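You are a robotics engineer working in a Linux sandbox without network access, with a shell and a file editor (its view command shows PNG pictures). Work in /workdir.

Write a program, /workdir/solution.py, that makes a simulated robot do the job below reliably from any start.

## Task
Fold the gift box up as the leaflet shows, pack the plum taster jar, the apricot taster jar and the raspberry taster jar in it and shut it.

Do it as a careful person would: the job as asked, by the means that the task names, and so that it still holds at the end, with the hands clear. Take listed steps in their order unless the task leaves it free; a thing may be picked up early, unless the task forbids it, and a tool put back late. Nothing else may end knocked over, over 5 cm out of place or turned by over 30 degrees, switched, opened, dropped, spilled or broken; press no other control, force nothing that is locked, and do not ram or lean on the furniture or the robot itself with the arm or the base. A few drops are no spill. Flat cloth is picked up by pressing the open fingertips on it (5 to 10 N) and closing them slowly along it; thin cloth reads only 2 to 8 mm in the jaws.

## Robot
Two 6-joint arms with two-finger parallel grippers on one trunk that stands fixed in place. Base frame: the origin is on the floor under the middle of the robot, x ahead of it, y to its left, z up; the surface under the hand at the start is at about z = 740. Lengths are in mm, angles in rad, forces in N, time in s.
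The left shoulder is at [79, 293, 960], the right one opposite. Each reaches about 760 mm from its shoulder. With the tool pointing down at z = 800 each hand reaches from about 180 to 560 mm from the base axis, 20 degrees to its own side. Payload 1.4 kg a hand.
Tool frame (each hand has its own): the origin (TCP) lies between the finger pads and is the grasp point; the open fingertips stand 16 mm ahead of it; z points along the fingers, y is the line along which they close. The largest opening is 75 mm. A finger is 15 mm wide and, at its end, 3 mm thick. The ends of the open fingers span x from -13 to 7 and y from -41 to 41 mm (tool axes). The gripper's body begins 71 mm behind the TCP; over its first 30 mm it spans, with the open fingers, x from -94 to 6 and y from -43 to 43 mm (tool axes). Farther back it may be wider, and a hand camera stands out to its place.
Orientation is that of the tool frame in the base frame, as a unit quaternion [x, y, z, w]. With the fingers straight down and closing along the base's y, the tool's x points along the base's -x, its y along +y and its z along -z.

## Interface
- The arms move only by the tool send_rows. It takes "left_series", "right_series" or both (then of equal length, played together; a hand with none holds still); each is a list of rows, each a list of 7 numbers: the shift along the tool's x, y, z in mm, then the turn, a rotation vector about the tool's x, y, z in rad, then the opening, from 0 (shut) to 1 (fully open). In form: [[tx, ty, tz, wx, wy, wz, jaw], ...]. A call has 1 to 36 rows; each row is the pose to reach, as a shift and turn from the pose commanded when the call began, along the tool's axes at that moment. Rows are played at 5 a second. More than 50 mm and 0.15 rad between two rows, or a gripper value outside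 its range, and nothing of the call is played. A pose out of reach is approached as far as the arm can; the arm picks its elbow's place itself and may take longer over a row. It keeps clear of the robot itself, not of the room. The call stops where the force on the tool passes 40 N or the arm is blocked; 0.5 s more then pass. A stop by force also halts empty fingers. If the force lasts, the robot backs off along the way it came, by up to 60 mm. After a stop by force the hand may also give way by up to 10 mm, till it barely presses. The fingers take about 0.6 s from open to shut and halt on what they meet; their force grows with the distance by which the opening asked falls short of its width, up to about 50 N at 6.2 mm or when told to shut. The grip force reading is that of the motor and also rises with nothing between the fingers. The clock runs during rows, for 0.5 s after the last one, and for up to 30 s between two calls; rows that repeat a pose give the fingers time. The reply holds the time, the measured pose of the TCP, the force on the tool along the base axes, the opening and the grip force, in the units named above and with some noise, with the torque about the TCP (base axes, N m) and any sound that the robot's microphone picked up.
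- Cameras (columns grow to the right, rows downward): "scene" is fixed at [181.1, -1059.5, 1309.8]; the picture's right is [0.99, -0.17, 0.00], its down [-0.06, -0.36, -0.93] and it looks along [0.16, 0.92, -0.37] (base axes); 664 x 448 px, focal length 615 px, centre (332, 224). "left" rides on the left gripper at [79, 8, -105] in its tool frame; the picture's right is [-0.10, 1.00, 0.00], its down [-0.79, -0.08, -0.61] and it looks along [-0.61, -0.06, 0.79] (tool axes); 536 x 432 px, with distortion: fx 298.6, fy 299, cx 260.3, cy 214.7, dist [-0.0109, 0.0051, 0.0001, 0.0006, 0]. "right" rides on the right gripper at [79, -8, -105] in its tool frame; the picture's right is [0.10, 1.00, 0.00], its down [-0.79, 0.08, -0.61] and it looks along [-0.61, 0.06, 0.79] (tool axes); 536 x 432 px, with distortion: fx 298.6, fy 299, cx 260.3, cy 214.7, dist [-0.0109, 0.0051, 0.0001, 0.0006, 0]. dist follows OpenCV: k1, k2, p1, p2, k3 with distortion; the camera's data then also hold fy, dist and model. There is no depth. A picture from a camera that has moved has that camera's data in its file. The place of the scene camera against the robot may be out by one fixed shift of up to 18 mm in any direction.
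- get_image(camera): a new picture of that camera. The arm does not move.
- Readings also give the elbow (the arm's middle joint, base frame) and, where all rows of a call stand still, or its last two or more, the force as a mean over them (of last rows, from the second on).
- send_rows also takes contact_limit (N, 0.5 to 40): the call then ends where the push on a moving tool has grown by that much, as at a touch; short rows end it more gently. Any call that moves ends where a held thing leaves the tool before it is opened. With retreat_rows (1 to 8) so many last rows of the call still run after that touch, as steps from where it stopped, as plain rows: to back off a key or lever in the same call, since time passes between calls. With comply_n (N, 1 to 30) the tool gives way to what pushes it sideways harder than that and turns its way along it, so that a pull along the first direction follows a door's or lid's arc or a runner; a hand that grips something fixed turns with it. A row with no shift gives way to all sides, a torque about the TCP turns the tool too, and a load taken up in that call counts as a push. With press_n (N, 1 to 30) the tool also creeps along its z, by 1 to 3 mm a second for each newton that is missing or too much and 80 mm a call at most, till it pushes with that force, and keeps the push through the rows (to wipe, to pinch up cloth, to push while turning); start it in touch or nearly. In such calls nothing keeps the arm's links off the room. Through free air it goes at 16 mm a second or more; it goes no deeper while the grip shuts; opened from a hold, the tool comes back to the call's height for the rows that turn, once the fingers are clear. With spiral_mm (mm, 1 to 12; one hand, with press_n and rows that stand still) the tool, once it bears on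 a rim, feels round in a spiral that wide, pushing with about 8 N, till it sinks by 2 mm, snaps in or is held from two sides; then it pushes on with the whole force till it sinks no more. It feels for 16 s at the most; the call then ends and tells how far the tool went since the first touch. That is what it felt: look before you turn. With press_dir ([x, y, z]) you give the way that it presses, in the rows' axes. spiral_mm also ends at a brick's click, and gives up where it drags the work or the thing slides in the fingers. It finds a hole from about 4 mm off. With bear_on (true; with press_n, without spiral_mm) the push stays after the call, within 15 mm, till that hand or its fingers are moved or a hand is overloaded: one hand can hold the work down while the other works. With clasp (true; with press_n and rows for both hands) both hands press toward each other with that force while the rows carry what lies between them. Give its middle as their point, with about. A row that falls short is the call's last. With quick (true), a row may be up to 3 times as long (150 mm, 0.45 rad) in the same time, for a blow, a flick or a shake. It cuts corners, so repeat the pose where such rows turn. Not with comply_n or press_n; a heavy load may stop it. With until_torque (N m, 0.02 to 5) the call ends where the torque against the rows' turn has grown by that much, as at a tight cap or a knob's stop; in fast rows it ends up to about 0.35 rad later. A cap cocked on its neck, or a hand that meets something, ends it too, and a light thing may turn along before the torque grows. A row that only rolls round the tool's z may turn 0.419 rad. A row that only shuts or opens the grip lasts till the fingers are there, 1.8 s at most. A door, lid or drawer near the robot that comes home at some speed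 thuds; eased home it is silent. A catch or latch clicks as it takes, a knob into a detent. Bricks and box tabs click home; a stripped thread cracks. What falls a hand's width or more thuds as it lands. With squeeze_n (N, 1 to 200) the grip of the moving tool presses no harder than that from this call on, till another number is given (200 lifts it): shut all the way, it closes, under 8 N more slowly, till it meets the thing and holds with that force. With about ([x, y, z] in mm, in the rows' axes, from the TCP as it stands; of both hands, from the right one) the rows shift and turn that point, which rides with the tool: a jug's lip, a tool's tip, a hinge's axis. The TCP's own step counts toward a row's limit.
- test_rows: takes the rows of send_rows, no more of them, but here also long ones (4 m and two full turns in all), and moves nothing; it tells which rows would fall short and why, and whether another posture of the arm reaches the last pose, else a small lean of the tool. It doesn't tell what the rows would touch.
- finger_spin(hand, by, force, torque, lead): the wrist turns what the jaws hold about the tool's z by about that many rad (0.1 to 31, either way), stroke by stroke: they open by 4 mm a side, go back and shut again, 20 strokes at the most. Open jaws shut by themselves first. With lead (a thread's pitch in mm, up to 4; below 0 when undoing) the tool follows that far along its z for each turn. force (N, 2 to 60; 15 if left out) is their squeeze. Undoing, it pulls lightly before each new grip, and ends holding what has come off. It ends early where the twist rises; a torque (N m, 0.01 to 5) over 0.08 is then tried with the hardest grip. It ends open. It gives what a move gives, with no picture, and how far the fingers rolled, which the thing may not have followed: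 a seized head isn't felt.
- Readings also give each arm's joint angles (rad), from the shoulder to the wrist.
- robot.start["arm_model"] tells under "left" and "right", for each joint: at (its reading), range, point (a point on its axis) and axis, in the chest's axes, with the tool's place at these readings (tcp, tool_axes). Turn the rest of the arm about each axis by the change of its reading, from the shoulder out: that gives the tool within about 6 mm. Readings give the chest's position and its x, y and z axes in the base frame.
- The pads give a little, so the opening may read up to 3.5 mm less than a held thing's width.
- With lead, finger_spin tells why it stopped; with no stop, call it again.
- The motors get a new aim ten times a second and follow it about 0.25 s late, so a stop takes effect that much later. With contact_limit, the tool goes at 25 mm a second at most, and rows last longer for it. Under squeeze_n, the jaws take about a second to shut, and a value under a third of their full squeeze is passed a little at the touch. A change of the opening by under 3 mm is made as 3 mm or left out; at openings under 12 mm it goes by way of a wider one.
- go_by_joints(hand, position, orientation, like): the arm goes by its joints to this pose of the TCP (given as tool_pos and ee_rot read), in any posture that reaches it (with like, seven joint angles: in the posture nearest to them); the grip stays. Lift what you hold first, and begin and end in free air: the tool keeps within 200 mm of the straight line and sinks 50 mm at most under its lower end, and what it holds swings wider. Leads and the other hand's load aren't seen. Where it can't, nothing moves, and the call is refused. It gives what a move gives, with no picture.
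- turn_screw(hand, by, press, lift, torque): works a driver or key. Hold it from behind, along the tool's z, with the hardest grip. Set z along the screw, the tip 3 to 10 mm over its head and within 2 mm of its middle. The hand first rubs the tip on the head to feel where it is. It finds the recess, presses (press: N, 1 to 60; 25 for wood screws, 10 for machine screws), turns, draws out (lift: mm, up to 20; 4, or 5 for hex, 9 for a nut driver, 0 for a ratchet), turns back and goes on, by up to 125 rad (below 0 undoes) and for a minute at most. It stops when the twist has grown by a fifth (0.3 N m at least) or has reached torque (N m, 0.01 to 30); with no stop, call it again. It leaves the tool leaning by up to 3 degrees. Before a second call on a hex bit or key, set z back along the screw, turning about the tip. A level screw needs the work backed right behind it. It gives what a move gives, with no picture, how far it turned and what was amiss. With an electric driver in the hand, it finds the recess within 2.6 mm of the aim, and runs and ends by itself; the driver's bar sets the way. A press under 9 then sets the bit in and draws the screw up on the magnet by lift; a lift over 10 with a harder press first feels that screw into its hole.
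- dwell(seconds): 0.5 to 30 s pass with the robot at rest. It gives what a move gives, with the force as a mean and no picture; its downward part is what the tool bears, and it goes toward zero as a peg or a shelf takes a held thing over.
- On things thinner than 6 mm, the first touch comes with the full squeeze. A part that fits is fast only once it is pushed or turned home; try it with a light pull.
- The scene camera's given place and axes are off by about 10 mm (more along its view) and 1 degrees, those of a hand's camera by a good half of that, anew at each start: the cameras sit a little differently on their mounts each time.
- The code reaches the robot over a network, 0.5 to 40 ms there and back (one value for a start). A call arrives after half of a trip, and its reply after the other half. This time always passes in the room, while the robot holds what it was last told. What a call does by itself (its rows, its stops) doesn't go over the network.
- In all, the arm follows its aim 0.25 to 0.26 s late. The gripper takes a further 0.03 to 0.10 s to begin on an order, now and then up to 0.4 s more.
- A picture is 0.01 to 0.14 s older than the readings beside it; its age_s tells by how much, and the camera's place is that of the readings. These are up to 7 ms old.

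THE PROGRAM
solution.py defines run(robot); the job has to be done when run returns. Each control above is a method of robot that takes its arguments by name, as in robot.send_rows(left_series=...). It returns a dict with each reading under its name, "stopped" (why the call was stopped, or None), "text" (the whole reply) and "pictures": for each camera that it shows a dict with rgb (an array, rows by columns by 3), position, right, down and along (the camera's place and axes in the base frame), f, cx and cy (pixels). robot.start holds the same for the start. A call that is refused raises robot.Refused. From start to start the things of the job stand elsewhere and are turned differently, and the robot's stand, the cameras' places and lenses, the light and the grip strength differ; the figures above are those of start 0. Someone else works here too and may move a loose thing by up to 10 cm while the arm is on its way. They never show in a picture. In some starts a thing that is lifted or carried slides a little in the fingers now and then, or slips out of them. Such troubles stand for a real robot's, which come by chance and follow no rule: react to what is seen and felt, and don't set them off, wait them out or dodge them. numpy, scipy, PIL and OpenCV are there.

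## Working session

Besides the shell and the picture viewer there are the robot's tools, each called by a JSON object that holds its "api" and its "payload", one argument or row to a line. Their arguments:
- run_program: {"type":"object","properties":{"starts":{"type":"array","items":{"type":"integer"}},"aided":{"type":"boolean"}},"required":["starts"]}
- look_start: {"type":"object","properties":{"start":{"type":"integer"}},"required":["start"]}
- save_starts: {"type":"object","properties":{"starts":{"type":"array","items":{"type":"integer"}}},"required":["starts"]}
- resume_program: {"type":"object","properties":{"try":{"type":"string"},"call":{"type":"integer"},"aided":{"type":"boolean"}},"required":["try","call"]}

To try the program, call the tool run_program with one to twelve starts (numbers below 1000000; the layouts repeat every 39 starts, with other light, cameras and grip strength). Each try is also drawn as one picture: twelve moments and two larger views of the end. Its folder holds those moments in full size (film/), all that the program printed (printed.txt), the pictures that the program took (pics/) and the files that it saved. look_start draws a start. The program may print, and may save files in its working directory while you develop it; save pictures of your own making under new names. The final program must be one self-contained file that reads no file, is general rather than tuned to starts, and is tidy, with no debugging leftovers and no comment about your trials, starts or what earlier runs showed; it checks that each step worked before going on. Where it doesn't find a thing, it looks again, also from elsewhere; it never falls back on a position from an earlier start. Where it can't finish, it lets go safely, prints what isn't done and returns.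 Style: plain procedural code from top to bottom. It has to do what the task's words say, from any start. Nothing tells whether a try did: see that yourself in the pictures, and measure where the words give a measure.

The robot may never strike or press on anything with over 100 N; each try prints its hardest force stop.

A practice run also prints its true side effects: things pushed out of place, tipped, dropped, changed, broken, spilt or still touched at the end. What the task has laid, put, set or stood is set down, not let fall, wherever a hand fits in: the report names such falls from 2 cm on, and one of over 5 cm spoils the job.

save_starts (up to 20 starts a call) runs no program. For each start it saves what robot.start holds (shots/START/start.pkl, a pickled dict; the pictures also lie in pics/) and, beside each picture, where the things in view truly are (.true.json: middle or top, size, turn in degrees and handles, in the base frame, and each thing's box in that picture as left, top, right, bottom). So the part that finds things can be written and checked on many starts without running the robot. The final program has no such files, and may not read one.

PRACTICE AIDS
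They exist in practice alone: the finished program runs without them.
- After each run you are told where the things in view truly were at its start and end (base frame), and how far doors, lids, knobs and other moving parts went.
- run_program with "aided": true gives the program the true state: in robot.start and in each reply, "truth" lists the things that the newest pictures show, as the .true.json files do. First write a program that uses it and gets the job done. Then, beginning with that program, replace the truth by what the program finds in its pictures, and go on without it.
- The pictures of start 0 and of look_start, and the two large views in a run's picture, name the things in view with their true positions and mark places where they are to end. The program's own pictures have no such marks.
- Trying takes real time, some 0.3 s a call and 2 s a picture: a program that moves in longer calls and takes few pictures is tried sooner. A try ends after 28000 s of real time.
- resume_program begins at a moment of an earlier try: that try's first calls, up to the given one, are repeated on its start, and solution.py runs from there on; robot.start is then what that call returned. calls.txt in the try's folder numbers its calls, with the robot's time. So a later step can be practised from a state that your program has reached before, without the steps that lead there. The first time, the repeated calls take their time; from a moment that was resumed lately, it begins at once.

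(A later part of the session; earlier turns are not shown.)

```bash
cd /workdir; cat src/a_geom.py src/b_move.py
```

```text
import re

import cv2
import numpy as np
from scipy.spatial.transform import Rotation

HANDS = ('left', 'right')
SIDE = {'left': 1, 'right': -1}
OTHER = {'left': 'right', 'right': 'left'}
TABLE = 740.0
S = {}


# ---------------------------------------------------------------- geometry

def V(*a):
    return np.array(a, float)


def unit(v):
    return v / np.maximum(np.linalg.norm(v, axis=-1, keepdims=True), 1e-9)


def norm(v):
    return float(np.linalg.norm(v))


def sincos(degrees):
    return np.sin(np.radians(degrees)), np.cos(np.radians(degrees))


def wrap(degrees):
    return (degrees + 180) % 360 - 180


def rx(degrees):
    s, c = sincos(degrees)
    return V((1, 0, 0), (0, c, -s), (0, s, c))


def ry(degrees):
    s, c = sincos(degrees)
    return V((c, 0, s), (0, 1, 0), (-s, 0, c))


def rz(degrees):
    s, c = sincos(degrees)
    return V((c, -s, 0), (s, c, 0), (0, 0, 1))


def turn(vector):
    return cv2.Rodrigues(np.array(vector, float))[0]


def turn_vector(R):
    return Rotation.from_matrix(R).as_rotvec()


ZERO, UP = V(0, 0, 0), V(0, 0, 1)
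DOWN = np.diag([-1., 1, -1])


def tool(yaw=0, lean_x=0, lean_y=0):
    """Fingers down, closing along y, turned by yaw; then leaned so that they point toward +x and +y."""
    return rx(lean_y) @ ry(-lean_x) @ rz(yaw) @ DOWN


# ---------------------------------------------------------------- the arms

Q_MIN = V(-2.5, -1.53, 0.55, -1.535, -1.535, -2.059)
Q_MAX = V(2.5, 2.05, 3.054, 1.535, 1.535, 2.059)
STIFFNESS = V(72, 72, 72, 9.6, 9.7, 10)
FRICTION_LAG = V(4, 10, 8, 4, 5, 5) / 1000


def shoulder(hand):
    return V(60, 300 * SIDE[hand], 960)


def chain(hand, q):
    """Tool position and axes, and the joints' places and axes."""
    a = np.degrees(q)
    R1 = rz(a[0])
    R2 = R1 @ ry(a[1])
    R3 = R2 @ ry(a[2] - 90)
    R4 = R3 @ ry(a[3] - 90)
    R5 = R4 @ rx(a[4])
    R6 = R5 @ rz(a[5])
    places = np.cumsum([shoulder(hand), R1 @ [20, 0, 0], R2 @ [0, 0, 264], R3 @ [245, 0, 60],
                        R4 @ [0, 0, -74], ZERO], axis=0)
    axes = V(R1[:, 2], R1[:, 1], R1[:, 1], R1[:, 1], R4[:, 0], R5[:, 2])
    return places[-1] + R6 @ [-44, 0, -166.3], R6 @ DOWN, places, axes


def jacobian(hand, q, point):
    places, axes = chain(hand, q)[2:]
    return np.cross(axes, point - places).T


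def joints_for(hand, p, R):
    """Joint angles for a tool pose; a pose too far away gives the stretched arm."""
    w = p + R @ [-44, 0, -166.3] - shoulder(hand)
    q1 = np.arctan2(w[1], w[0])
    M = rz(-np.degrees(q1)) @ R @ DOWN
    pitch = np.arctan2(M[0, 2], M[2, 2])
    u, v = np.hypot(w[0], w[1]) - 20 + 74 * np.sin(pitch), w[2] + 74 * np.cos(pitch)
    fore = np.hypot(245, 60)
    bend = np.arccos(np.clip((u * u + v * v - 264 ** 2 - fore ** 2) / (2 * 264 * fore), -1, 1))
    q2 = np.arctan2(u, v) - np.arctan2(fore * np.sin(bend), 264 + fore * np.cos(bend))
    q3 = bend + np.arctan2(60, 245)
    return V(q1, q2, q3, pitch + np.pi - q2 - q3, -np.arcsin(np.clip(M[1, 2], -1, 1)), np.arctan2(M[1, 0], M[1, 1]))


def read_pose(hand):
    reply = S['reply']
    return V(*reply[hand + '_tool_pos']), Rotation.from_quat(reply[hand + '_ee_rot']).as_matrix()


def opening(hand):
    return S['reply'][hand + '_opening']


# ---------------------------------------------------------------- the blank

def mirrored(half):
    return half + [(-x, y) for x, y in half[::-1]]


def make_panels():
    """name: (parent, a point of its crease, the way it extends from there, outline on the flat blank)."""
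    notch = [(10.2 * np.cos(a), -108.7 + 10.2 * np.sin(a)) for a in np.radians([75, 45, 20, 0])]
    tuck = [(83.8, 213.7), (83.2, 243), (81.3, 250), (76.5, 257.5), (70, 262), (62, 264)]
    ear = [(94.9, 57.5), (141.5, 57.5), (145.3, 61.3), (145.3, 91.3), (121, 105.5), (94.9, 107.5)]
    wing = [(87.1, 112), (95, 113.3), (102, 116.5), (110, 122.3), (117, 129.5), (126, 142), (133.5, 155.5),
            (133.5, 191.8), (87.1, 208)]
    panels = {'base': (None, (0, 0), (0, 0), mirrored([(98.3, -54), (98.3, 54)])),
              'front': ('base', (0, -54), (0, -1), mirrored(notch + [(94.9, -108.7), (94.9, -54)])),
              'back': ('base', (0, 54), (0, 1), mirrored([(94.9, 54), (94.9, 109)])),
              'lid': ('back', (0, 109), (0, 1), mirrored([(87.1, 109), (87.1, 213.7)])),
              'tuck': ('lid', (0, 213.7), (0, 1), mirrored(tuck))}
    for s, side in ((-1, 'left '), (1, 'right ')):
        for name, parent, crease, outline in [
                ('front ear', 'front', 94.9, [(x, -y) for x, y in ear[::-1]]),
                ('back ear', 'back', 94.9, ear),
                ('wing', 'lid', 87.1, wing),
                ('outer', 'base', 98.3, [(98.3, -55.3), (153.3, -55.3), (153.3, 55.3), (98.3, 55.3)]),
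                ('top', side + 'outer', 153.3, [(153.3, -52), (160.1, -52), (160.1, 52), (153.3, 52)]),
                ('inner', side + 'top', 160.1, [(160.1, -52), (213.2, -48.8), (213.2, 48.8), (160.1, 52)])]:
            panels[side + name] = (parent, (s * crease, 0), (s, 0), [(s * x, y) for x, y in outline[::s]])
    return panels


def along(points, step):
    """Evenly spaced points on a polyline, with their tangents."""
    P, T = [], []
        n = max(1, round(norm(b - a) / step))
        P += [a + (b - a) * (i + .5) / n for i in range(n)]
        T += [unit(b - a)] * n
    return np.array(P), np.array(T)


PANELS = make_panels()
CREASES = list(PANELS)[1:]
OUTLINES = {name: V(*[(x, y, 0) for x, y in panel[3] + panel[3][:1]]) for name, panel in PANELS.items()}
HUB = V(0, 50, 0)
RIMS = {name: along(outline, 5) for name, outline in OUTLINES.items()}


def folded(angles):
    """Turn and shift of every panel, from the flat blank to the box with these crease angles."""
    frames = {'base': (np.eye(3), ZERO)}
    for name, angle in zip(CREASES, np.radians(angles)):
        parent, (x, y), (dx, dy), _ = PANELS[name]
        R, t = frames[parent]
        M, pivot = turn((dy * angle, -dx * angle, 0)), V(x, y, 1.5)
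        frames[name] = (R @ M, t + R @ (pivot - M @ pivot))
    return frames


# ---------------------------------------------------------------- what is believed
# One Gaussian belief holds the box's pose (x, y, yaw), its crease angles, the error of the scene camera's
# pose and, for each arm, its joint offsets, the error of its mount, of its camera's aim and the joints' play.

BOX = np.arange(3)
FOLD = {name: 3 + i for i, name in enumerate(CREASES)}
FOLDS = np.arange(3, 19)
ERRORS = {'scene': np.arange(19, 25), 'left': np.arange(25, 46), 'right': np.arange(46, 67)}
PLAY = V(5, 2, 2, 2, 3, 2) / 1000


def first_belief():
    root = np.zeros((67, 67))
    root[BOX, BOX] = 20, 20, 4
    root[FOLDS, FOLDS] = .3
    root[ERRORS['scene'], ERRORS['scene']] = [12] * 3 + [.015] * 3
    for hand in HANDS:
        e, home = ERRORS[hand], V(330, 200 * SIDE[hand], 900)
        root[e, e] = np.r_[.012, .015, .015, .045, .045, .045, [6] * 3, [.008] * 3, [.012] * 3, PLAY]
        root[np.ix_(e[6:9], e[:6])] = -jacobian(hand, joints_for(hand, home, DOWN), home) @ root[np.ix_(e[:6], e[:6])]
    S['x'], S['cov'] = np.zeros(67), root @ root.T


def loosen(index, spread, value=None):
    """Widens the belief about these values; with a value it forgets the old ones."""
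    if value is not None:
        S['x'][index] = value
        S['cov'][index, :] = 0
        S['cov'][:, index] = 0
    S['cov'][index, index] += np.square(spread)


def true_pose(hand, q, x):
    e = x[ERRORS[hand]]
    p, R = chain(hand, q + e[:6] + e[15:])[:2]
    M = turn(e[9:12])
    return shoulder(hand) + e[6:9] + M @ (p - shoulder(hand)), M @ R


def joints_to_read(hand, p, R):
    e = S['x'][ERRORS[hand]]
    M = turn(e[9:12]).T
    return joints_for(hand, shoulder(hand) + M @ (p - shoulder(hand) - e[6:9]), M @ R) - e[:6] - e[15:]


def hand_pose(hand):
    return true_pose(hand, joints_for(hand, *read_pose(hand)), S['x'])


def fold(name):
    return S['x'][FOLD[name]]


def box_axes():
    return rz(S['x'][2])


def on_box(x, y, z):
    return V(S['x'][0], S['x'][1], TABLE) + box_axes() @ V(x, y, z)


def in_box(point):
    return (point - on_box(0, 0, 0)) @ box_axes()


# ---------------------------------------------------------------- moving
# A waypoint puts the tool's point t at P with the axes R and the jaws' gap, and pushes there with the force F.
# What it leaves out stays as it is. v is the longest step per row and n the least number of rows.

TIP = V(-2, 0, 16)


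def to(P=None, R=None, gap=None, F=None, t=None, v=20, n=1):
    return dict(P=P, R=R, gap=gap, F=F, t=t, v=v, n=n)


def at(hand):
    p, R = hand_pose(hand)
    return p + R @ S['aim'][hand]['t']


def take_up_readings(hand):
    """Makes the hand's present pose its aim, as the robot does after a stop."""
    p, R = hand_pose(hand)
    S['sent'][hand] = read_pose(hand)
    S['lag'][hand] = np.zeros(6)
    S['aim'][hand].update(P=p + R @ S['aim'][hand]['t'], R=R, F=ZERO)


def steps(start, waypoints):
    a, out = dict(start), []
    for w in waypoints:
        if w['t'] is not None:
            a.update(P=a['P'] + a['R'] @ (w['t'] - a['t']), t=w['t'])
        b = {key: a[key] if w[key] is None else w[key] for key in a}
        spin = turn_vector(a['R'].T @ b['R'])
        n = int(np.ceil(max(w['n'], norm(b['P'] - a['P']) / w['v'], norm(spin) / .12, norm(b['F'] - a['F']) / 4) - 1e-6))
        for u in np.arange(1, n + 1) / n:
            out.append({key: a[key] + (b[key] - a[key]) * u for key in ('P', 'gap', 'F', 't')})
            out[-1]['R'] = a['R'] @ turn(spin * u)
        a = b
    return out


def step_joints(hand, step):
    return joints_to_read(hand, step['P'] - step['R'] @ step['t'], step['R'])


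def slack(hand, P, R, t=TIP):
    """How far the joints stay from their limits in this pose (rad)."""
    q = step_joints(hand, dict(P=P, R=R, t=t))
    return min((q - Q_MIN).min(), (Q_MAX - q).min())


def commands(hand, waypoints):
    """The poses to command so that the soft, sticky joints follow the waypoints and press as asked."""
    before, (p0, R0), out = step_joints(hand, S['aim'][hand]), S['sent'][hand], []
    for step in steps(S['aim'][hand], waypoints):
        q = step_joints(hand, step)
        S['lag'][hand] = np.clip(S['lag'][hand] + 3 * (q - before), -FRICTION_LAG, FRICTION_LAG)
        give = jacobian(hand, q, step['P']).T @ step['F'] / 1000 / STIFFNESS
        p, R = chain(hand, np.clip(q + S['lag'][hand] + give, Q_MIN, Q_MAX))[:2]
        spin = turn_vector(R0.T @ R)
        n = int(max(norm(p - p0) / 48, norm(spin) / .145)) + 1
        out += [(p0 + (p - p0) * u, R0 @ turn(spin * u), step['gap']) for u in np.arange(1, n + 1) / n]
        before, p0, R0, S['aim'][hand] = q, p, R, step
    return out


def move(plans, **options):
    """Plays {hand: waypoints}; tells whether the move ran to its end."""
    paths = {hand: commands(hand, waypoints) for hand, waypoints in plans.items()}
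    count, first = max(len(path) for path in paths.values()), 0
    while first < count:
        series, last = {}, min(first + 36, count)
        for hand, path in paths.items():
            p0, R0 = S['sent'][hand]
            series[hand + '_series'] = [[*map(float, (p - p0) @ R0), *map(float, turn_vector(R0.T @ R)), float(gap / 75)]
                                        for p, R, gap in (path[min(i, len(path) - 1)] for i in range(first, last))]
        S['reply'] = S['robot'].send_rows(**series, **options)
        S['clicks'] += S['reply']['text'].count('click')
        short = ' '.join(text for key, text in S['reply'].items() if 'out of reach' in key)
        first = first + int(re.search(r'row (\d+)', short)[1]) if short else last
        for hand, path in paths.items():
            S['sent'][hand] = path[min(first, len(path)) - 1][:2]
        if S['reply']['stopped'] or short and 'short by 0.0 mm' not in short:
            for hand in HANDS if S['reply']['stopped'] else paths:
                take_up_readings(hand)
            return False
    return True


def go(hand, *waypoints, **options):
    return move({hand: waypoints}, **options)


def open_jaws(hand, gap):
    S['aim'][hand]['gap'] = gap
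    return go(hand, to(n=3), squeeze_n=200)


def swing(hand, P, R):
    """Goes by the joints through free air, which also sets the commanded pose exactly."""
    aim = dict(S['aim'][hand], P=P, R=R, F=ZERO, t=TIP)
    p, R = chain(hand, step_joints(hand, aim))[:2]
    S['reply'] = S['robot'].go_by_joints(hand=hand, position=p.tolist(), orientation=Rotation.from_matrix(R).as_quat().tolist())
    S['aim'][hand], S['sent'][hand], S['lag'][hand] = aim, (p, R), np.zeros(6)


def rest(hand, gap=None):
    return to(V(270, 320 * SIDE[hand], 930), DOWN, gap, ZERO, TIP, v=45)


def wake(robot):
    S.update(robot=robot, reply=robot.start, sent={}, lag={}, mount={}, clicks=0,
             aim={hand: dict(gap=75., t=TIP) for hand in HANDS})
    first_belief()
    for hand in HANDS:
        take_up_readings(hand)
        S['mount'][hand] = fit_mount(robot.start['pictures'][hand], *read_pose(hand), opening(hand))
```

```bash
cd /workdir; cat src/c_see.py
```

```text
# ---------------------------------------------------------------- seeing

def lens(picture):
    return dict(C=V(*picture['position']), R=V(picture['right'], picture['down'], picture['along']).T,
                f=V(picture['f'], picture.get('fy', picture['f'])), c=V(picture['cx'], picture['cy']),
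                d=V(*picture.get('dist', np.zeros(5))))


def project(cam, P):
    q = (P - cam['C']) @ cam['R']
    x, y = q[..., 0] / np.maximum(q[..., 2], 5), q[..., 1] / np.maximum(q[..., 2], 5)
    k1, k2, p1, p2, k3 = cam['d']
    r = np.minimum(x * x + y * y, 3)
    g = 1 + r * (k1 + r * (k2 + r * k3))
    u = np.stack([x * g + 2 * p1 * x * y + p2 * (r + 2 * x * x), y * g + p1 * (r + 2 * y * y) + 2 * p2 * x * y], -1)
    return np.clip(u * cam['f'] + cam['c'], -4000, 4000)


def sample(image, u, outside=0):
    w = u.reshape(-1, u.shape[-2], 2).astype(np.float32)
    out = cv2.remap(image, w[..., 0], w[..., 1], cv2.INTER_LINEAR, borderMode=cv2.BORDER_CONSTANT, borderValue=outside)
    return out.reshape(u.shape[:-1] + image.shape[2:])


def normals(cam, P, T):
    u = project(cam, P)
    t = unit(project(cam, P + T) - u)
    return u, np.stack([t[:, 1], -t[:, 0]], 1)


def find_steps(level, inside, outside, u, n, reach):
    """Along each normal, the offset at which a run of `inside` pixels turns into one of `outside` pixels."""
    s = np.arange(-reach - 4, reach + 4.1, .5)
    L, A, B = (sample(image, u[:, None] + n[:, None] * s[:, None]) for image in (level, inside, outside))
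    k, rows = np.arange(8, len(s) - 8), np.arange(len(u))
    fits = (A[:, k - 4] + A[:, k - 6] + A[:, k - 8]) * (B[:, k + 4] + B[:, k + 6] + B[:, k + 8]) > 4.5
    score = fits * np.maximum(L[:, k - 2] - L[:, k + 2], 0) * (1 - .4 * np.abs(s[k]) / reach)
    near = k[score.argmax(1)][:, None] + np.arange(-4, 5)
    w = np.maximum(L[rows[:, None], near - 1] - L[rows[:, None], near + 1], 0) ** 2 + 1e-9
    return (w * s[near]).sum(1) / w.sum(1), score.max(1) > 0


def solve(residual, x, prior, cov, free, scale):
    """A robust Gauss-Newton step on the free values of x; gives x, its covariance and the residuals."""
    r0 = residual(x)
    J = np.zeros((len(r0), len(x)))
    for i in free:
        J[:, i] = (residual(x + 1e-5 * (np.arange(len(x)) == i)) - r0) / 1e-5
    root = np.linalg.cholesky(cov)
    A, r, r0 = J @ root, r0, r0 + J @ (prior - x)
    for _ in range(4):
        w = 1 / (scale ** 2 + r * r)
        inverse = np.linalg.inv(A.T @ (A * w[:, None]) + np.eye(len(x)))
        u = -inverse @ (A.T @ (w * r0))
        r = r0 + A @ u
    return prior + root @ u, root @ inverse @ root.T, r


def finger_outline(gap):
    g, P, T = gap / 2, [], []
    back = V((2, g + 27.5, -50), (2, g + 19.1, -30), (2, g + 10, -9.5), (2, g + 7.7, 2), (2, g + 5.6, 13))
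    end = V((3.3, g + 3.4, 16.6), (3.3, g + 1, 16.6))
    pad = V((1, g, 13.6), (-6.2, g, 12.7), (-16.7, g, .9), (-21.4, g, -5.3), (-31.7, g, -20.5))
    for line, step in ((back, 3), (end, .4), (pad, 2.5)):
        p, t = along(line, step)
        P += [p, p * [1, -1, 1]]
        T += [-t, t * [1, -1, 1]]
    return np.vstack(P), np.vstack(T)


def fit_mount(picture, p, R, gap):
    """A hand camera's place in the tool frame: as given, and as the outline of the open fingers shows it."""
    cam = lens(picture)
    cam.update(C=(cam['C'] - p) @ R, R=R.T @ cam['R'])

    def moved(v):
        return dict(cam, C=cam['C'] + v[:3], R=turn(v[3:]) @ cam['R'])

    light = cv2.GaussianBlur(picture['rgb'].max(2).astype(np.float32), (0, 0), .8)
    P, T = finger_outline(gap)
    n = normals(cam, P, T)[1][::3]
    shifts = np.stack(np.meshgrid(*[np.arange(-21, 22, 1.5)] * 3), -1).reshape(-1, 1, 3)
    u = project(cam, P[::3] - shifts)
    contrast = sample(np.log(light + 5), u + 4 * n, 0) - sample(np.log(light + 5), u - 4 * n, 9)
    v = np.r_[shifts[np.clip(contrast, -.3, .6).mean(1).argmax(), 0], 0, 0, 0]
    u, n = normals(moved(v), P, T)
    limit = np.sqrt(np.median(sample(light, u[None] + 5 * n)) * np.median(sample(light, u[None] - 5 * n)))
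    dark = (light < limit).astype(np.float32)
    for reach in (6, 3, 2):
        u, n = normals(moved(v), P, T)
        s, good = find_steps(-light, dark, 1 - dark, u, n, reach)
        seen = u + n * s[:, None]
        v = solve(lambda w: ((project(moved(w), P) - seen) * n).sum(1)[good], v, np.zeros(6),
                  np.diag([900] * 3 + [4e-5] * 3), range(6), reach / 2)[0]
    return cam, moved(v)


def colours(rgb):
    """Which pixels are card and which table, judged against the table's green in this picture."""
    image = cv2.GaussianBlur(rgb.astype(np.float32), (0, 0), 1.) + 3
    a, b = np.log(image[..., 0] / image[..., 1]), np.log(image[..., 2] / image[..., 1])
    lit = image[..., 1] > 28
    green, brown = lit & (a - .35 * b < .045) & (a + b < -.15), lit & (a - .35 * b > .25)
    if green.mean() > .03:
        a0, b0 = np.median(a[green]), np.median(b[green])
    elif brown.any():
        a0, b0 = np.median(a[brown]) - .36, np.median(b[brown]) + .19
    else:
        a0, b0 = -.12, -.24
    a, b = a - a0, b - b0
    table = lit & (a < .12) & (a > -.15) & (np.abs(b) < .14) & (a + b < .17)
    card = lit & (a > .24) & (a < .62) & (b < -.08) & (b > -.5)
    return dict(level=image[..., 0] - image[..., 1] * np.exp(a0 + .18), card=card.astype(np.float32),
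                table=table.astype(np.float32), jam=cv2.blur(np.float32(a + np.maximum(b, 0) > .42), (5, 5)))


def snap(camera):
    """A new picture, with its colours and what is needed to place its camera."""
    return view_of(camera, S['robot'].get_image(camera=camera)['pictures'][camera])


def view_of(camera, picture):
    view = dict(colours(picture['rgb']), camera=camera, rgb=picture['rgb'], lens=lens(picture))
    if camera in HANDS:
        given, fitted = S['mount'][camera]
        R = view['lens']['R'] @ given['R'].T
        view.update(q=joints_for(camera, view['lens']['C'] - R @ given['C'], R), lens=fitted)
    return view


def camera_of(view, x):
    """The view's camera in the base frame, as the values x have it."""
    cam, e = view['lens'], x[ERRORS[view['camera']]]
    if view['camera'] == 'scene':
        return dict(cam, C=cam['C'] + e[:3], R=turn(e[3:]) @ cam['R'])
    p, R = true_pose(view['camera'], view['q'], x)
    M = R @ turn(e[12:15])
    return dict(cam, C=p + R @ TIP + M @ (cam['C'] - TIP), R=M @ cam['R'])


def camera_on_box(view, x):
    cam, axes = camera_of(view, x), rz(x[2])
    return dict(cam, C=(cam['C'] - V(x[0], x[1], TABLE)) @ axes, R=axes.T @ cam['R'])


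def card_mask(cam, frames, shape):
    """Where the box covers a picture of twice the size."""
    mask = np.zeros((shape[0] * 2, shape[1] * 2), np.uint8)
    for name, (R, t) in frames.items():
        a, b = (np.round(project(cam, (OUTLINES[name] + z * UP) @ R.T + t) * 8 + 2).astype(np.int32) for z in (0, 3))
        for polygon in [a, b] + [np.array([a[i], a[i + 1], b[i + 1], b[i]]) for i in range(len(a) - 1)]:
            cv2.fillPoly(mask, [polygon], 1, shift=2)
    return mask


def silhouette(cam, angles, shape):
    """The rims' points on the box's silhouette: place on the blank, pixel, outward normal and panel."""
    frames = folded(angles)
    mask, out = card_mask(cam, frames, shape), []
    for i, (name, (R, t)) in enumerate(frames.items()):
        P, T = RIMS[name]
        u, n = normals(cam, P @ R.T + t, T @ R.T)
        n *= np.sign(((project(cam, (P + np.cross(T, UP)) @ R.T + t) - u) * n).sum(1))[:, None]
        top = project(cam, (P + 3 * UP) @ R.T + t)
        upper = ((top - u) * n).sum(1) > 0
        P, u = P + np.outer(upper, 3 * UP), np.where(upper[:, None], top, u)
        covered = sample(mask, np.array([u + 2 * n, u + 4 * n]) * 2 + .5, 1).any(0)
        ahead = (P @ R.T + t - cam['C']) @ cam['R'][:, 2] > 25
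        out.append(np.c_[P, u, n, np.full(len(P), i)][ahead & ~covered])
    out = np.vstack(out)
    return out[:, :3], out[:, 3:5], out[:, 5:7], out[:, 7].astype(int)


def rim_errors(view, x, P, owner, seen, n):
    R, t = (np.array(part)[owner] for part in zip(*folded(x[FOLDS]).values()))
    return ((project(camera_on_box(view, x), np.einsum('nij,nj->ni', R, P) + t) - seen) * n).sum(1)


def fit_box(views, x, reaches):
    """Moves the belief, beginning at x, till the box's silhouette lies on the card's edges; counts the points that do."""
    free = np.concatenate([BOX, FOLDS] + [ERRORS[view['camera']] for view in views])
    for view in views:
        if view['camera'] in HANDS:
            loosen(ERRORS[view['camera']][15:], PLAY, 0)
    for reach in reaches:
        edges = []
        for view in views:
            P, u, n, owner = silhouette(camera_on_box(view, x), x[FOLDS], view['card'].shape)
            if len(P):
                s, good = find_steps(view['level'], view['card'], view['table'], u, n, reach)
                edges.append((view, P[good], owner[good], (u + n * s[:, None])[good], n[good]))
        if sum(len(edge[1]) for edge in edges) < 15:
            return 0
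        x, cov, r = solve(lambda y: np.concatenate([rim_errors(view, y, *edge) for view, *edge in edges]),
                          x, S['x'], S['cov'], free, max(reach / 3, 1.5))
    S['x'], S['cov'] = x, cov
    return int((np.abs(r) < 1.5).sum())


def evidence(view):
    """At half size, what each pixel costs if the box covers it: table speaks against it, card over the table for it."""
    cam = camera_of(view, S['x'])
    v, u = np.mgrid[:view['card'].shape[0]:2, :view['card'].shape[1]:2]
    rays = np.dstack([(np.dstack([u, v]) - cam['c']) / cam['f'], np.ones(u.shape)]) @ cam['R'].T
    hit = cam['C'] + rays * ((TABLE - cam['C'][2]) / np.minimum(rays[..., 2:], -1e-3))
    over_table = (hit[..., 0] > S['near']) & (hit[..., 0] < S['far']) & (np.abs(hit[..., 1]) < 750)
    return cam, 1.5 * view['table'][::2, ::2] - view['card'][::2, ::2] * over_table


def misfit(proofs, x):
    panels = [(OUTLINES[name] + 1.5 * UP) @ R.T + t for name, (R, t) in folded(x[FOLDS]).items()]
    corners, ends = np.vstack(panels) @ rz(x[2]).T + V(x[0], x[1], TABLE), np.cumsum([len(panel) for panel in panels])
    cost = 0
    for cam, price in proofs:
        mask = np.zeros(price.shape, np.uint8)
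        for polygon in np.split(np.round(project(cam, corners) * 2).astype(np.int32), ends[:-1]):
            cv2.fillPoly(mask, [polygon], 1, shift=2)
        cost += price[mask > 0].sum()
    return cost


def match_pose(proofs, x, step):
    """Shifts and turns the box in ever smaller steps to where it covers card and no table."""
    best = misfit(proofs, x)
    while step > 1.5:
        trials = [x + sign * size * (np.arange(len(x)) == i) for i, size in enumerate((step, step, step / 2.5)) for sign in (-1, 1)]
        costs = [misfit(proofs, trial) for trial in trials]
        if min(costs) < best:
            x, best = trials[np.argmin(costs)], min(costs)
        else:
            step /= 2
    return x


def match_fold(proofs, x, name):
    """Tries all angles of a crease; where the pictures do not tell, it stays near the believed one."""
    changes = np.arange(-120, 121, 4)
    changes = changes[(fold(name) + changes > -25) & (fold(name) + changes < 135)]
    trials = [np.where(np.arange(len(x)) == FOLD[name], fold(name) + change, x) for change in changes]
    return trials[np.argmin([misfit(proofs, trial) for trial in trials] + 6 * np.sqrt(np.abs(changes)))]


def calibrate_by(view):
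    """Learns from one view of the flat blank, whose camera may still be far off."""
    return fit_box([view], match_pose([evidence(view)], S['x'], 16), (20, 12, 6, 3, 2))


def find_blank(views):
    proofs = [evidence(view) for view in views]
    starts = [np.r_[V(400, 0) - (rz(yaw) @ HUB)[:2], yaw, S['x'][3:]] for yaw in range(0, 360, 30)]
    best = min((match_pose(proofs, x, 48) for x in starts), key=lambda x: misfit(proofs, x))
    loosen(BOX, V(25, 25, 5), best[BOX])
    return sum(calibrate_by(view) for view in views)


def find_box(views, expected):
    """Finds the box's pose and all its angles; `expected` has the angles that the last step should have left."""
    for name, angle in expected.items():
        S['x'][FOLD[name]] = angle
    proofs, x = [evidence(view) for view in views], S['x']
    for step in (24, 4):
        x = match_pose(proofs, x, step)
        for name in expected:
            x = match_fold(proofs, x, name)
    loosen(BOX, V(6, 6, 3), x[BOX])
    for name, i in FOLD.items():
        loosen(i, 7 if name in expected else 3 if abs(x[i]) > 4 else .7, x[i])
    return fit_box(views, S['x'], (10, 6, 3, 2))


def grid(centre, half, step):
    x, y = np.mgrid[-half[0]:half[0] + 1:step, -half[1]:half[1] + 1:step]
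    return np.dstack([x + centre[0], y + centre[1], np.full(x.shape, TABLE)])


ROOM = grid((500, 0), (400, 700), 5)


def cell(points):
    index = np.round((points[..., :2] - ROOM[0, 0, :2]) / 5).astype(int)
    return np.clip(index[..., 0], 0, ROOM.shape[0] - 1), np.clip(index[..., 1], 0, ROOM.shape[1] - 1)


def map_table(views, blank=True):
    """Finds the table's near edge and how far each place of it lies from what stands at its back."""
    free = np.uint8(sum(sample(view['table'], project(camera_of(view, S['x']), ROOM)) for view in views) > .5)
    free = cv2.morphologyEx(free, cv2.MORPH_OPEN, np.ones((3, 3)))
    S['near'], S['far'] = ROOM[np.argmax(free.mean(1) > .12), 0, 0], 700
    if blank:
        for outline in OUTLINES.values():
            cv2.fillPoly(free, [np.int32(cell(V(*[on_box(*point) for point in outline]))).T[:, ::-1].copy()], 1)
        free = cv2.morphologyEx(free, cv2.MORPH_CLOSE, np.ones((15, 15)))
        S['free'], blocked = free, (free == 0) & (ROOM[..., 0] > 480) & (np.abs(ROOM[..., 1]) < 300)
        blocked[-1] = True
        S['room'], S['far'] = 5 * cv2.distanceTransform(np.uint8(~blocked), cv2.DIST_L2, 5), ROOM[blocked][:, 0].min()


def jar_scores(views, places, floor=0):
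    """How well a jar fits at each place of a grid: neither table nor box where it would stand, and these all round it."""
    step = places[1, 0, 0] - places[0, 0, 0]
    r = np.linalg.norm(grid((0, 0), (30, 30), step)[..., :2], axis=2)
    disc, ring, score = np.float32(r < 21 - step / 2), np.float32((r > 22 + step / 2) & (r <= 30)), 0
    for view in views:
        box = card_mask(camera_on_box(view, S['x']), folded(S['x'][FOLDS]), view['card'].shape)[::2, ::2]
        ground = np.maximum(view['table'], view['card'] * cv2.dilate(box, np.ones((7, 7))))
        cuts = [project(camera_of(view, S['x']), places + (floor + z) * UP) for z in (2, 19, 36)]
        thing, jam, bare, around = (cv2.filter2D(sum(sample(image, u) for u in cuts) / 3, -1, shape / shape.sum()) for image, shape
                                    in ((1 - ground, disc), (view['jam'] * (1 - ground), disc), (ground, disc), (ground, ring)))
        score = score + thing * around * np.minimum(3 * jam, 1) - bare / 2
    return score


def find_jars(views):
    """The places where jars seem to stand on the table, the surest first."""
    score, jars = jar_scores(views, ROOM) * (ROOM[..., 0] > S['near'] + 10) * (S['room'] > 0), []
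    while score.max() > .3 and len(jars) < 3:
        jars.append(ROOM.reshape(-1, 3)[score.argmax()])
        score[np.linalg.norm(ROOM - jars[-1], axis=2) < 60] = 0
    return jars


def find_jar_near(view, place):
    for half, step in ((150, 4), (40, 1)):
        places = grid(place, (half, half), step)
        score = jar_scores([view], places) - np.linalg.norm(places - place, axis=2) / 600
        place = places.reshape(-1, 3)[score.argmax()]
    return place if score.max() > .35 else None


def viewpoint(hand, number):
    """Poses from which a hand's camera sees the box; the other hand can be at its own of the same number."""
    ahead, out, z, yaw, lean = ((-72, 180, 215, -66, 13), (-120, 150, 190, -35, 10), (0, 190, 190, -90, 8))[number % 3]
    centre = V(np.clip(S['x'][0], 370, 430), np.clip(S['x'][1], -60, 60), TABLE)
    return to(centre + V(ahead, out * SIDE[hand], z), rz(yaw * SIDE[hand]) @ tool(0, lean), 75, ZERO, TIP, v=45)


def pictures_from(waypoints):
    move({hand: [waypoints[hand], to()] for hand in HANDS})
    return [snap(camera) for camera in ('scene', *HANDS)]


def go_to_rest():
    move({hand: [rest(hand)] for hand in HANDS})


def survey(expected={}):
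    """Looks at the box with all three cameras, from other places if it does not show well."""
    for number in range(3):
        hits = find_box(pictures_from({hand: viewpoint(hand, number) for hand in HANDS}), expected)
        if hits > 100:
            break
    go_to_rest()
    return hits > 100


def pictures_of_table(number):
    pitch, yaw, out = ((8, 0, 330), (18, -15, 300), (5, 25, 340))[number % 3]
    return pictures_from({hand: to(V(290, out * SIDE[hand], 940), rz(yaw * SIDE[hand]) @ tool(0, pitch), 75, ZERO, TIP, v=45)
                          for hand in HANDS})


def jars_on_table(count):
    views = []
    for number in range(3):
        views += pictures_of_table(number)
        jars = find_jars(views)
        if len(jars) >= count:
            break
    return jars[:count]


def find_everything():
    """Finds the blank and the free table, and learns the cameras' and the arms' errors on the way."""
    views = [view_of(camera, S['robot'].start['pictures'][camera]) for camera in ('scene', *HANDS)]
    for hand in HANDS:
        swing(hand, rest(hand)['P'], DOWN)
    for number in range(3):
        views += pictures_of_table(number)
        map_table(views, False)
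        if find_blank(views[-6:]) > 300:
            views += pictures_from({hand: viewpoint(hand, 0) for hand in HANDS})
            found = find_box(views[-3:], {}) > 100
            map_table(views)
            return found
    return False


def calibrate():
    """Each hand looks at the flat blank in several postures, which tells the errors of its joints."""
    for hand in HANDS:
        s, hub = SIDE[hand], on_box(*HUB)
        for offset, R in [(V(-20, s * 90, 170), tool(0, 10, 0)), (V(20, s * 30, 110), tool(-s * 90, 15, -s * 25)),
                          (V(-40, s * 130, 100), tool(s * 15, 0, s * 15)), (V(30, s * 20, 70), tool(-s * 30, 30, 0))]:
            go(hand, to(hub + offset, R, v=45), to())
            calibrate_by(snap(hand))
        go(hand, to(hub + V(0, s * 100, 190), tool(0, 20), v=45), rest(hand))
```

```bash
cd /workdir; cat src/d_prep.py src/d_fold.py
```

```text
# ---------------------------------------------------------------- the jars

GRIP_HEIGHT = 35


def bearing(hand, place):
    d = place[:2] - shoulder(hand)[:2]
    return np.degrees(np.arctan2(d[1], d[0]))


def distance(hand, place):
    return np.linalg.norm(place[..., :2] - shoulder(hand)[:2], axis=-1)


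def hand_for(jar):
    return 'left' if jar[1] > -30 else 'right'


def pick(hand, jar, pitch):
    """Looks at the jar from close by and grips it; gives its place, or None if it is not in the jaws."""
    for _ in range(3):
        R = rz(bearing(hand, jar)) @ tool(0, pitch)
        go(hand, to(jar + GRIP_HEIGHT * UP - 80 * R[:, 2], R, 75, ZERO, ZERO, v=45), to())
        jar, before = find_jar_near(snap(hand), jar), jar; st(f'jar {jar} {before}')
        if jar is None or hand_for(jar) != hand and distance(hand, jar) > 520:
            break
        if norm(jar - before) < 20:
            P = jar + GRIP_HEIGHT * UP
            go(hand, to(P - 45 * R[:, 2]), to(P - 12 * R[:, 2], v=15), to(P, v=6), to())
            go(hand, to(gap=0, n=2), to(n=3), squeeze_n=30); st('picked', hand)
            if opening(hand) > 33:
                return jar
            break
    back_off(hand)
    return None


def back_off(hand):
    open_jaws(hand, 75)
    go(hand, to(at(hand) + 80 * UP, F=ZERO), rest(hand))


def set_down(P):
    return [to(P + 8 * UP, v=12), to(P - 2 * UP, v=4), to(F=-2 * UP), to()]


def parked(jar):
    return abs(jar[1]) > 395 and jar[0] > 320 and 330 < distance(hand_for(jar), jar) < 520


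def gap_to_way(place, a, b):
    u = np.clip(((place - a) * (b - a)).sum(-1) / (((b - a) ** 2).sum(-1) + 1), 0, 1)
    return np.linalg.norm(place - a - (b - a) * u[..., None], axis=-1)


def park(jar, others):
    """Carries a jar, low over the table, to the nearest free place beside the room that the folding needs."""
    hand = hand_for(jar)
    reach, pitch = distance(hand, ROOM), np.interp(distance(hand, jar), (230, 300, 465, 610), (-6, 10, 10, 42))
    good = (cv2.erode(S['free'], np.ones((17, 17))) > 0) & (np.abs(ROOM[..., 1] * SIDE[hand] - 490) <= 70) & (ROOM[..., 0] >= 340)
    good &= (reach > 350) & (reach < min(495, 455 + 4 * pitch))
    cost = np.linalg.norm(ROOM - jar, axis=2) + 1e4 * ~good
    for other in others:
        cost += 1e4 * (np.linalg.norm(ROOM - other, axis=2) < 110) + 100 * (gap_to_way(other, jar, ROOM) < 90)
    goal = ROOM.reshape(-1, 3)[cost.argmin()]
    jar = pick(hand, jar, pitch) if cost.min() < 1e4 else None
    if jar is not None:
        lift = GRIP_HEIGHT + (50 if any(gap_to_way(other, jar, goal) < 90 for other in others) else 16)
        if go(hand, to(jar + lift * UP, F=UP, v=12), to(goal + lift * UP, rz(bearing(hand, goal)) @ tool(0, pitch), v=30),
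              *set_down(goal + GRIP_HEIGHT * UP)):
            go(hand, to(F=ZERO))
        st('parked', hand)
        back_off(hand)


def clear_the_room():
    for _ in range(8):
        jars = sorted(jars_on_table(3), key=lambda jar: (parked(jar), distance(hand_for(jar), jar)))
        if len(jars) < 3 or parked(jars[0]):
            break
        go_to_rest()
        park(jars[0], jars[1:])
    go_to_rest()
    return len(jars) == 3 and parked(jars[0])


# ---------------------------------------------------------------- placing the flat blank

PRESS_POINTS = V(*[(x, y, 3) for x in (-115, -70, 0, 70, 115) for y in (-80, -30, 30, 80)],
                 *[(x, 0, 3) for x in (-190, -150, 150, 190)], *[(x, y, 3) for x in (-60, 0, 60) for y in (130, 180, 235)])


def placed(pose, points):
    return V(pose[0], pose[1], TABLE) + points @ rz(pose[2]).T


def between(a, b, shift, spin):
    """The pose on the way from a to b, with these shares of the hub's shift and of the turn about the hub."""
    yaw = a[2] + spin * wrap(b[2] - a[2])
    return V(*((1 - shift) * placed(a, HUB) + shift * placed(b, HUB) - rz(yaw) @ HUB)[:2], yaw)


def off_by(goal):
    return max(norm(S['x'][:2] - goal[:2]), 3.5 * abs(wrap(S['x'][2] - goal[2])))


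def room_round(pose):
    return S['room'][cell(placed(pose, np.vstack([RIMS[name][0] for name in PANELS])))].min()


def plan_drag(goal):
    """The longest part of the way that two fingers can make without the blank meeting anything, and their points."""
    start = S['x'][BOX]
    ends = [between(start, goal - V(short, 0, 0), shift, spin)
            for short in (0, 30) for shift in (0, .3, .6, 1) for spin in (0, .25, .5, .75, 1)]
    for end in sorted(ends, key=lambda end: norm(placed(goal, HUB) - placed(end, HUB)) + 3.5 * abs(wrap(goal[2] - end[2]))):
        way = [between(start, end, u, u) for u in np.linspace(0, 1, 7)]
        P = V(*[placed(pose, PRESS_POINTS) for pose in way])
        alone = {hand: np.min([545 - distance(hand, P), P[..., 0] - max(275, S['near'] + 20), P[..., 1] * SIDE[hand] + 60], axis=(0, 1))
                 for hand in HANDS}
        apart = P[:, :, None] - P[:, None]
        score = np.minimum(np.minimum(apart[..., 1] / 2 - 65, np.linalg.norm(apart, axis=3) - 170).min(0),
                           np.minimum(alone['left'][:, None], alone['right']))
        if off_by(end) > 8 and score.max() > 0 and min(map(room_round, way)) >= min(room_round(start), 10):
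            return end, PRESS_POINTS[list(np.unravel_index(score.argmax(), score.shape))]
    return None, None


def drag(end, points, force=6):
    start = S['x'][BOX]
    count = int(np.linalg.norm(placed(end, points) - placed(start, points), axis=1).max() / 10) + 2
    way = V(*[placed(between(start, end, u, u), points) for u in np.linspace(0, 1, count + 1)])
    down, across, up = {}, {}, {}
    for hand, path in zip(HANDS, way.transpose(1, 0, 2)):
        axes = [rx(-12 * SIDE[hand]) @ rz(bearing(hand, P) / 2) @ tool(0, np.clip((distance(hand, P) - 400) / 4, 0, 35)) for P in path]
        down[hand] = [to(path[0] + 70 * UP, axes[0], 0, ZERO, TIP, v=45), *touch_down(path[0], force)]
        across[hand] = [to(b - 3 * UP, R, F=force * (.35 * (b - a) / max(norm(b - a), 3) - UP), v=45)
                        for a, b, R in zip(path, path[1:], axes[1:])] + [to(n=2)]
        up[hand] = [to(F=ZERO, n=2), to(path[-1] + 70 * UP), rest(hand)]
    if move(down):
        move(across); st('dragged', 'left')
    move(up)
    S['x'][BOX] = end


def place_blank():
    """Drags the blank in front of the robot with its lid to one side, where the hands can work on both long walls."""
    s = 1 if abs(wrap(S['x'][2])) < 90 else -1
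    goal = V(max(390, S['near'] + 80), -55 * s, 90 - 90 * s)
    while room_round(goal) < 16 and goal[0] > 345:
        goal[0] -= 5
    st(f'goal {goal}')
    for _ in range(8):
        if off_by(goal) < 14:
            break
        end, points = plan_drag(goal); st(f'drag {end} {points is not None and points[:, :2].ravel()}')
        if end is None:
            break
        drag(end, points)
        survey()
    return off_by(goal) < 30


# ---------------------------------------------------------------- folding
# The work frame is the box's own, turned by quarter turns to lie nearest to the base frame. Its flaps then point
# to the left and right, and each is worked by the hand of its side. `out` counts toward that hand's side.

def work_axes():
    return rz((S['x'][2] + 45) % 90 - 45)


def spot(hand, ahead, out, z):
    return on_box(0, 0, 0) + work_axes() @ V(ahead, out * SIDE[hand], z)


def push(hand, ahead, out, up):
    return work_axes() @ V(ahead, out * SIDE[hand], up)


def leaning(hand, pitch, inward, yaw=0):
    """The fingers point ahead by `pitch` and toward the other hand's side by `inward`."""
    return work_axes() @ tool(yaw * SIDE[hand], pitch, -inward * SIDE[hand])


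def outer_tip(hand, gap):
    return TIP + V(0, SIDE[hand] * gap / 2, 0)


def inner_tip(hand, gap):
    return TIP - V(0, SIDE[hand] * gap / 2, 0)


def touch_down(P, force):
    return [to(P + 10 * UP), to(P - 3 * UP, v=4.5), to(), to(F=-force * UP)]


def hold(hand, ahead, out, R, force=14, z=3):
    P = spot(hand, ahead, out, z)
    return go(hand, to(P + 80 * UP, R, 0, ZERO, TIP, v=45), *touch_down(P, force))


def let_go(hand):
    go(hand, to(F=ZERO), to(S['aim'][hand]['P'] + 90 * UP, v=30), rest(hand))


def arc(hand, ahead, crease, angle, radius, moment=0, z=1.5):
    """The waypoint on the underside of a flap that stands at this angle, pushing with the crease's moment."""
    s, c = sincos(angle)
    return dict(P=spot(hand, ahead, crease + radius * c + 1.5 * s, z + radius * s - 1.5 * c),
                F=push(hand, 0, -s, c) * moment / radius)


def face(name, x, y, z, angle, force=0):
    """The waypoint at a point of a panel folded to this angle, pushing on its outer face."""
    angles = S['x'][FOLDS]
    angles[CREASES.index(name)] = angle
    R, t = folded(angles)[name]
    return dict(P=on_box(*(R @ V(x, y, z) + t)), F=box_axes() @ R[:, 2] * force)


def prise(hand, ahead, pin_at, edge, pitch, roll):
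    """Bends a flat flap up a little: one finger pins the card by its crease, the other grips its edge and rolls."""
    grip = edge - pin_at
    wide = min(75, grip + 11)
    go(hand, to(spot(hand, ahead, pin_at, 80), leaning(hand, pitch, 4), wide, ZERO, inner_tip(hand, wide), v=45),
       to(spot(hand, ahead, pin_at, 28)), to())
    if fit_box([snap(hand)], S['x'], (8, 4, 2)) < 30:
        return back_off(hand)
    pin = spot(hand, ahead, pin_at, 3)
    go(hand, *touch_down(pin, 20))
    go(hand, to(pin - 3 * UP, gap=0, t=inner_tip(hand, grip), n=3), to(n=3), squeeze_n=16); st('shut', hand)
    held = S['aim'][hand]['gap'] = max(opening(hand) - roll / 6, 0)
    go(hand, to(R=leaning(hand, pitch, -roll), F=-16 * UP)); st('rolled', hand)
    go(hand, to(gap=min(75, held + 16), n=2), to(F=ZERO), to(pin + 35 * UP), squeeze_n=200)
    go(hand, to(spot(hand, ahead, edge + 20, 90), t=TIP, v=35), rest(hand))


def edge_height(name):
    R, t = folded(S['x'][FOLDS])[name]
    return (OUTLINES[name] @ R.T + t)[:, 2].max()


def wedge(hand, ahead, edge):
    return [to(spot(hand, ahead, edge + 30, 70), leaning(hand, 5, 45), 40, ZERO, outer_tip(hand, 40), v=45),
            to(spot(hand, ahead, edge + 14, 14)),
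            to(spot(hand, ahead, edge + 10, 1.5), v=5), to(spot(hand, ahead, edge - 8, 1.5), v=5)]


def press_crease(hand, ahead, radius, pitch):
    """Presses an over-folded wall down from above, which sets its crease, and lets it rise again."""
    go(hand, to(arc(hand, ahead, 54, 143, radius)['P'], leaning(hand, pitch, 16), F=push(hand, 0, -1, -9)),
       to(arc(hand, ahead, 54, 152, radius)['P'], F=push(hand, 0, -3, -24)), to(n=6)); st('pressed', hand)
    go(hand, to(**arc(hand, ahead, 54, 143, radius, 200)),
       *[to(**arc(hand, ahead, 54, a, radius), R=leaning(hand, pitch, 30)) for a in (130, 115, 100, 88)])


def hold_base(hand):
    hold(hand, 20, 35, leaning(hand, 5, 50), 20)


def leave_base(hand):
    go(hand, to(F=ZERO), to(spot(hand, 20, 50, 14)), to(spot(hand, 20, 200, 70), v=35), rest(hand))


def lift_lid(hand):
    """Swings lid and back wall up together, so that a finger fits behind the wall when they have sprung back."""
    hold_base(OTHER[hand]); st('hold', OTHER[hand])
    go(hand, *wedge(hand, -10, 263)); st('under', hand)
    go(hand, *[to(**arc(hand, -10, 54, a, r, 190), v=30) for a, r in (
        (2, 201), (5, 200), (10, 199), (16, 198), (24, 196), (32, 194), (40, 191), (50, 188), (60, 185), (70, 185),
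        (80, 185), (90, 185), (100, 185), (108, 185))]); st('108', hand)
    go(hand, to(F=ZERO), *[to(**arc(hand, -10, 54, a, r), v=40) for a, r in ((95, 187), (80, 190), (65, 195), (60, 225), (58, 260))],
       to(spot(hand, -10, 290, 200), v=40), rest(hand))
    leave_base(OTHER[hand])


def fold_back_wall(hand):
    hold_base(OTHER[hand]); st('hold', OTHER[hand])
    go(hand, to(spot(hand, -10, 270, 100), leaning(hand, 5, 65), 0, ZERO, TIP, v=40), to(spot(hand, -10, 125, 35), v=30),
       *[to(**arc(hand, -10, 54, a, 50, 200 * min(1, (a - 40) / 50)), R=leaning(hand, 5, 65 - (a - 50) * .35))
         for a in range(50, 141, 10)], to(F=push(hand, 0, -1, -6))); st('140', hand)
    leave_base(OTHER[hand]); st('alone', hand)
    press_crease(hand, -10, 49, 10)
    go(hand, to(spot(hand, -10, 110, 55), leaning(hand, 5, 50)), to(spot(hand, -10, 220, 90), v=35), rest(hand))


def over_lid(hand):
    """Waypoints from the hand's rest, over the standing lid, to above the base."""
    return [to(V(330, 250 * SIDE[hand], 1000), tool(0, 20), v=45), to(spot(hand, 10, -5, 240), leaning(hand, 33, 4), v=45),
            to(spot(hand, 15, -15, 170), leaning(hand, 24, 3), v=45), to(spot(hand, 5, -13, 90), leaning(hand, 16, -4), v=45),
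            to(spot(hand, 5, 6, 40), leaning(hand, 7, -3))]


def fold_front_wall(hand):
    other = OTHER[hand]
    go(other, to(gap=0), *over_lid(other), to(R=leaning(other, 2, -1)),
       *touch_down(spot(other, 5, 7, 3), 23)); st('hold', other)

    def sweep(a, r, moment):
        gap = max(20, 40 - a / 4)
        return to(**arc(hand, -26, 54, a, r, moment), R=leaning(hand, min(25, 5 + a / 5), min(58, 45 + a / 8), min(25, a / 4)),
                  gap=gap, t=outer_tip(hand, gap))

    go(hand, *wedge(hand, -26, 108)); st('under', hand)
    go(hand, *[sweep(a, max(43, 48 - a / 6), 195) for a in (8, 16, 24, 32, *range(40, 151, 10))], to(F=push(hand, 0, -1, -7))); st('140', hand)
    go(other, to(F=ZERO), *over_lid(other)[::-1], rest(other)); st('alone', hand)
    press_crease(hand, -26, 46, 8)
    go(hand, to(spot(hand, -26, 68, 75)), to(spot(hand, -26, 130, 100), v=35), rest(hand))


def lid_hand():
    return 'left' if abs(wrap(S['x'][2])) < 90 else 'right'


def raise_long_walls():
    back, front = lid_hand(), OTHER[lid_hand()]
    calibrate()
    survey()
    for _ in range(12):
        if min(fold('front'), fold('back')) > 78:
            break
        if edge_height('front') < 6:
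            prise(front, 22, 46, 108.7, 12, 32)
            survey({'front': 11})
        elif edge_height('tuck') < 6:
            prise(back, -10, 205.7, 264, 15, 32)
            survey({'tuck': 12})
        elif fold('back') < 28:
            lift_lid(back)
            survey({'back': 43, 'lid': 2, 'tuck': 15})
        elif fold('back') <= 78:
            fold_back_wall(back)
            survey({'back': 83, 'lid': 2, 'tuck': 15, 'left back ear': -10, 'right back ear': -10})
        else:
            fold_front_wall(front)
            survey({'front': 85, 'left front ear': -10, 'right front ear': -10})
    return min(fold('front'), fold('back')) > 70
```

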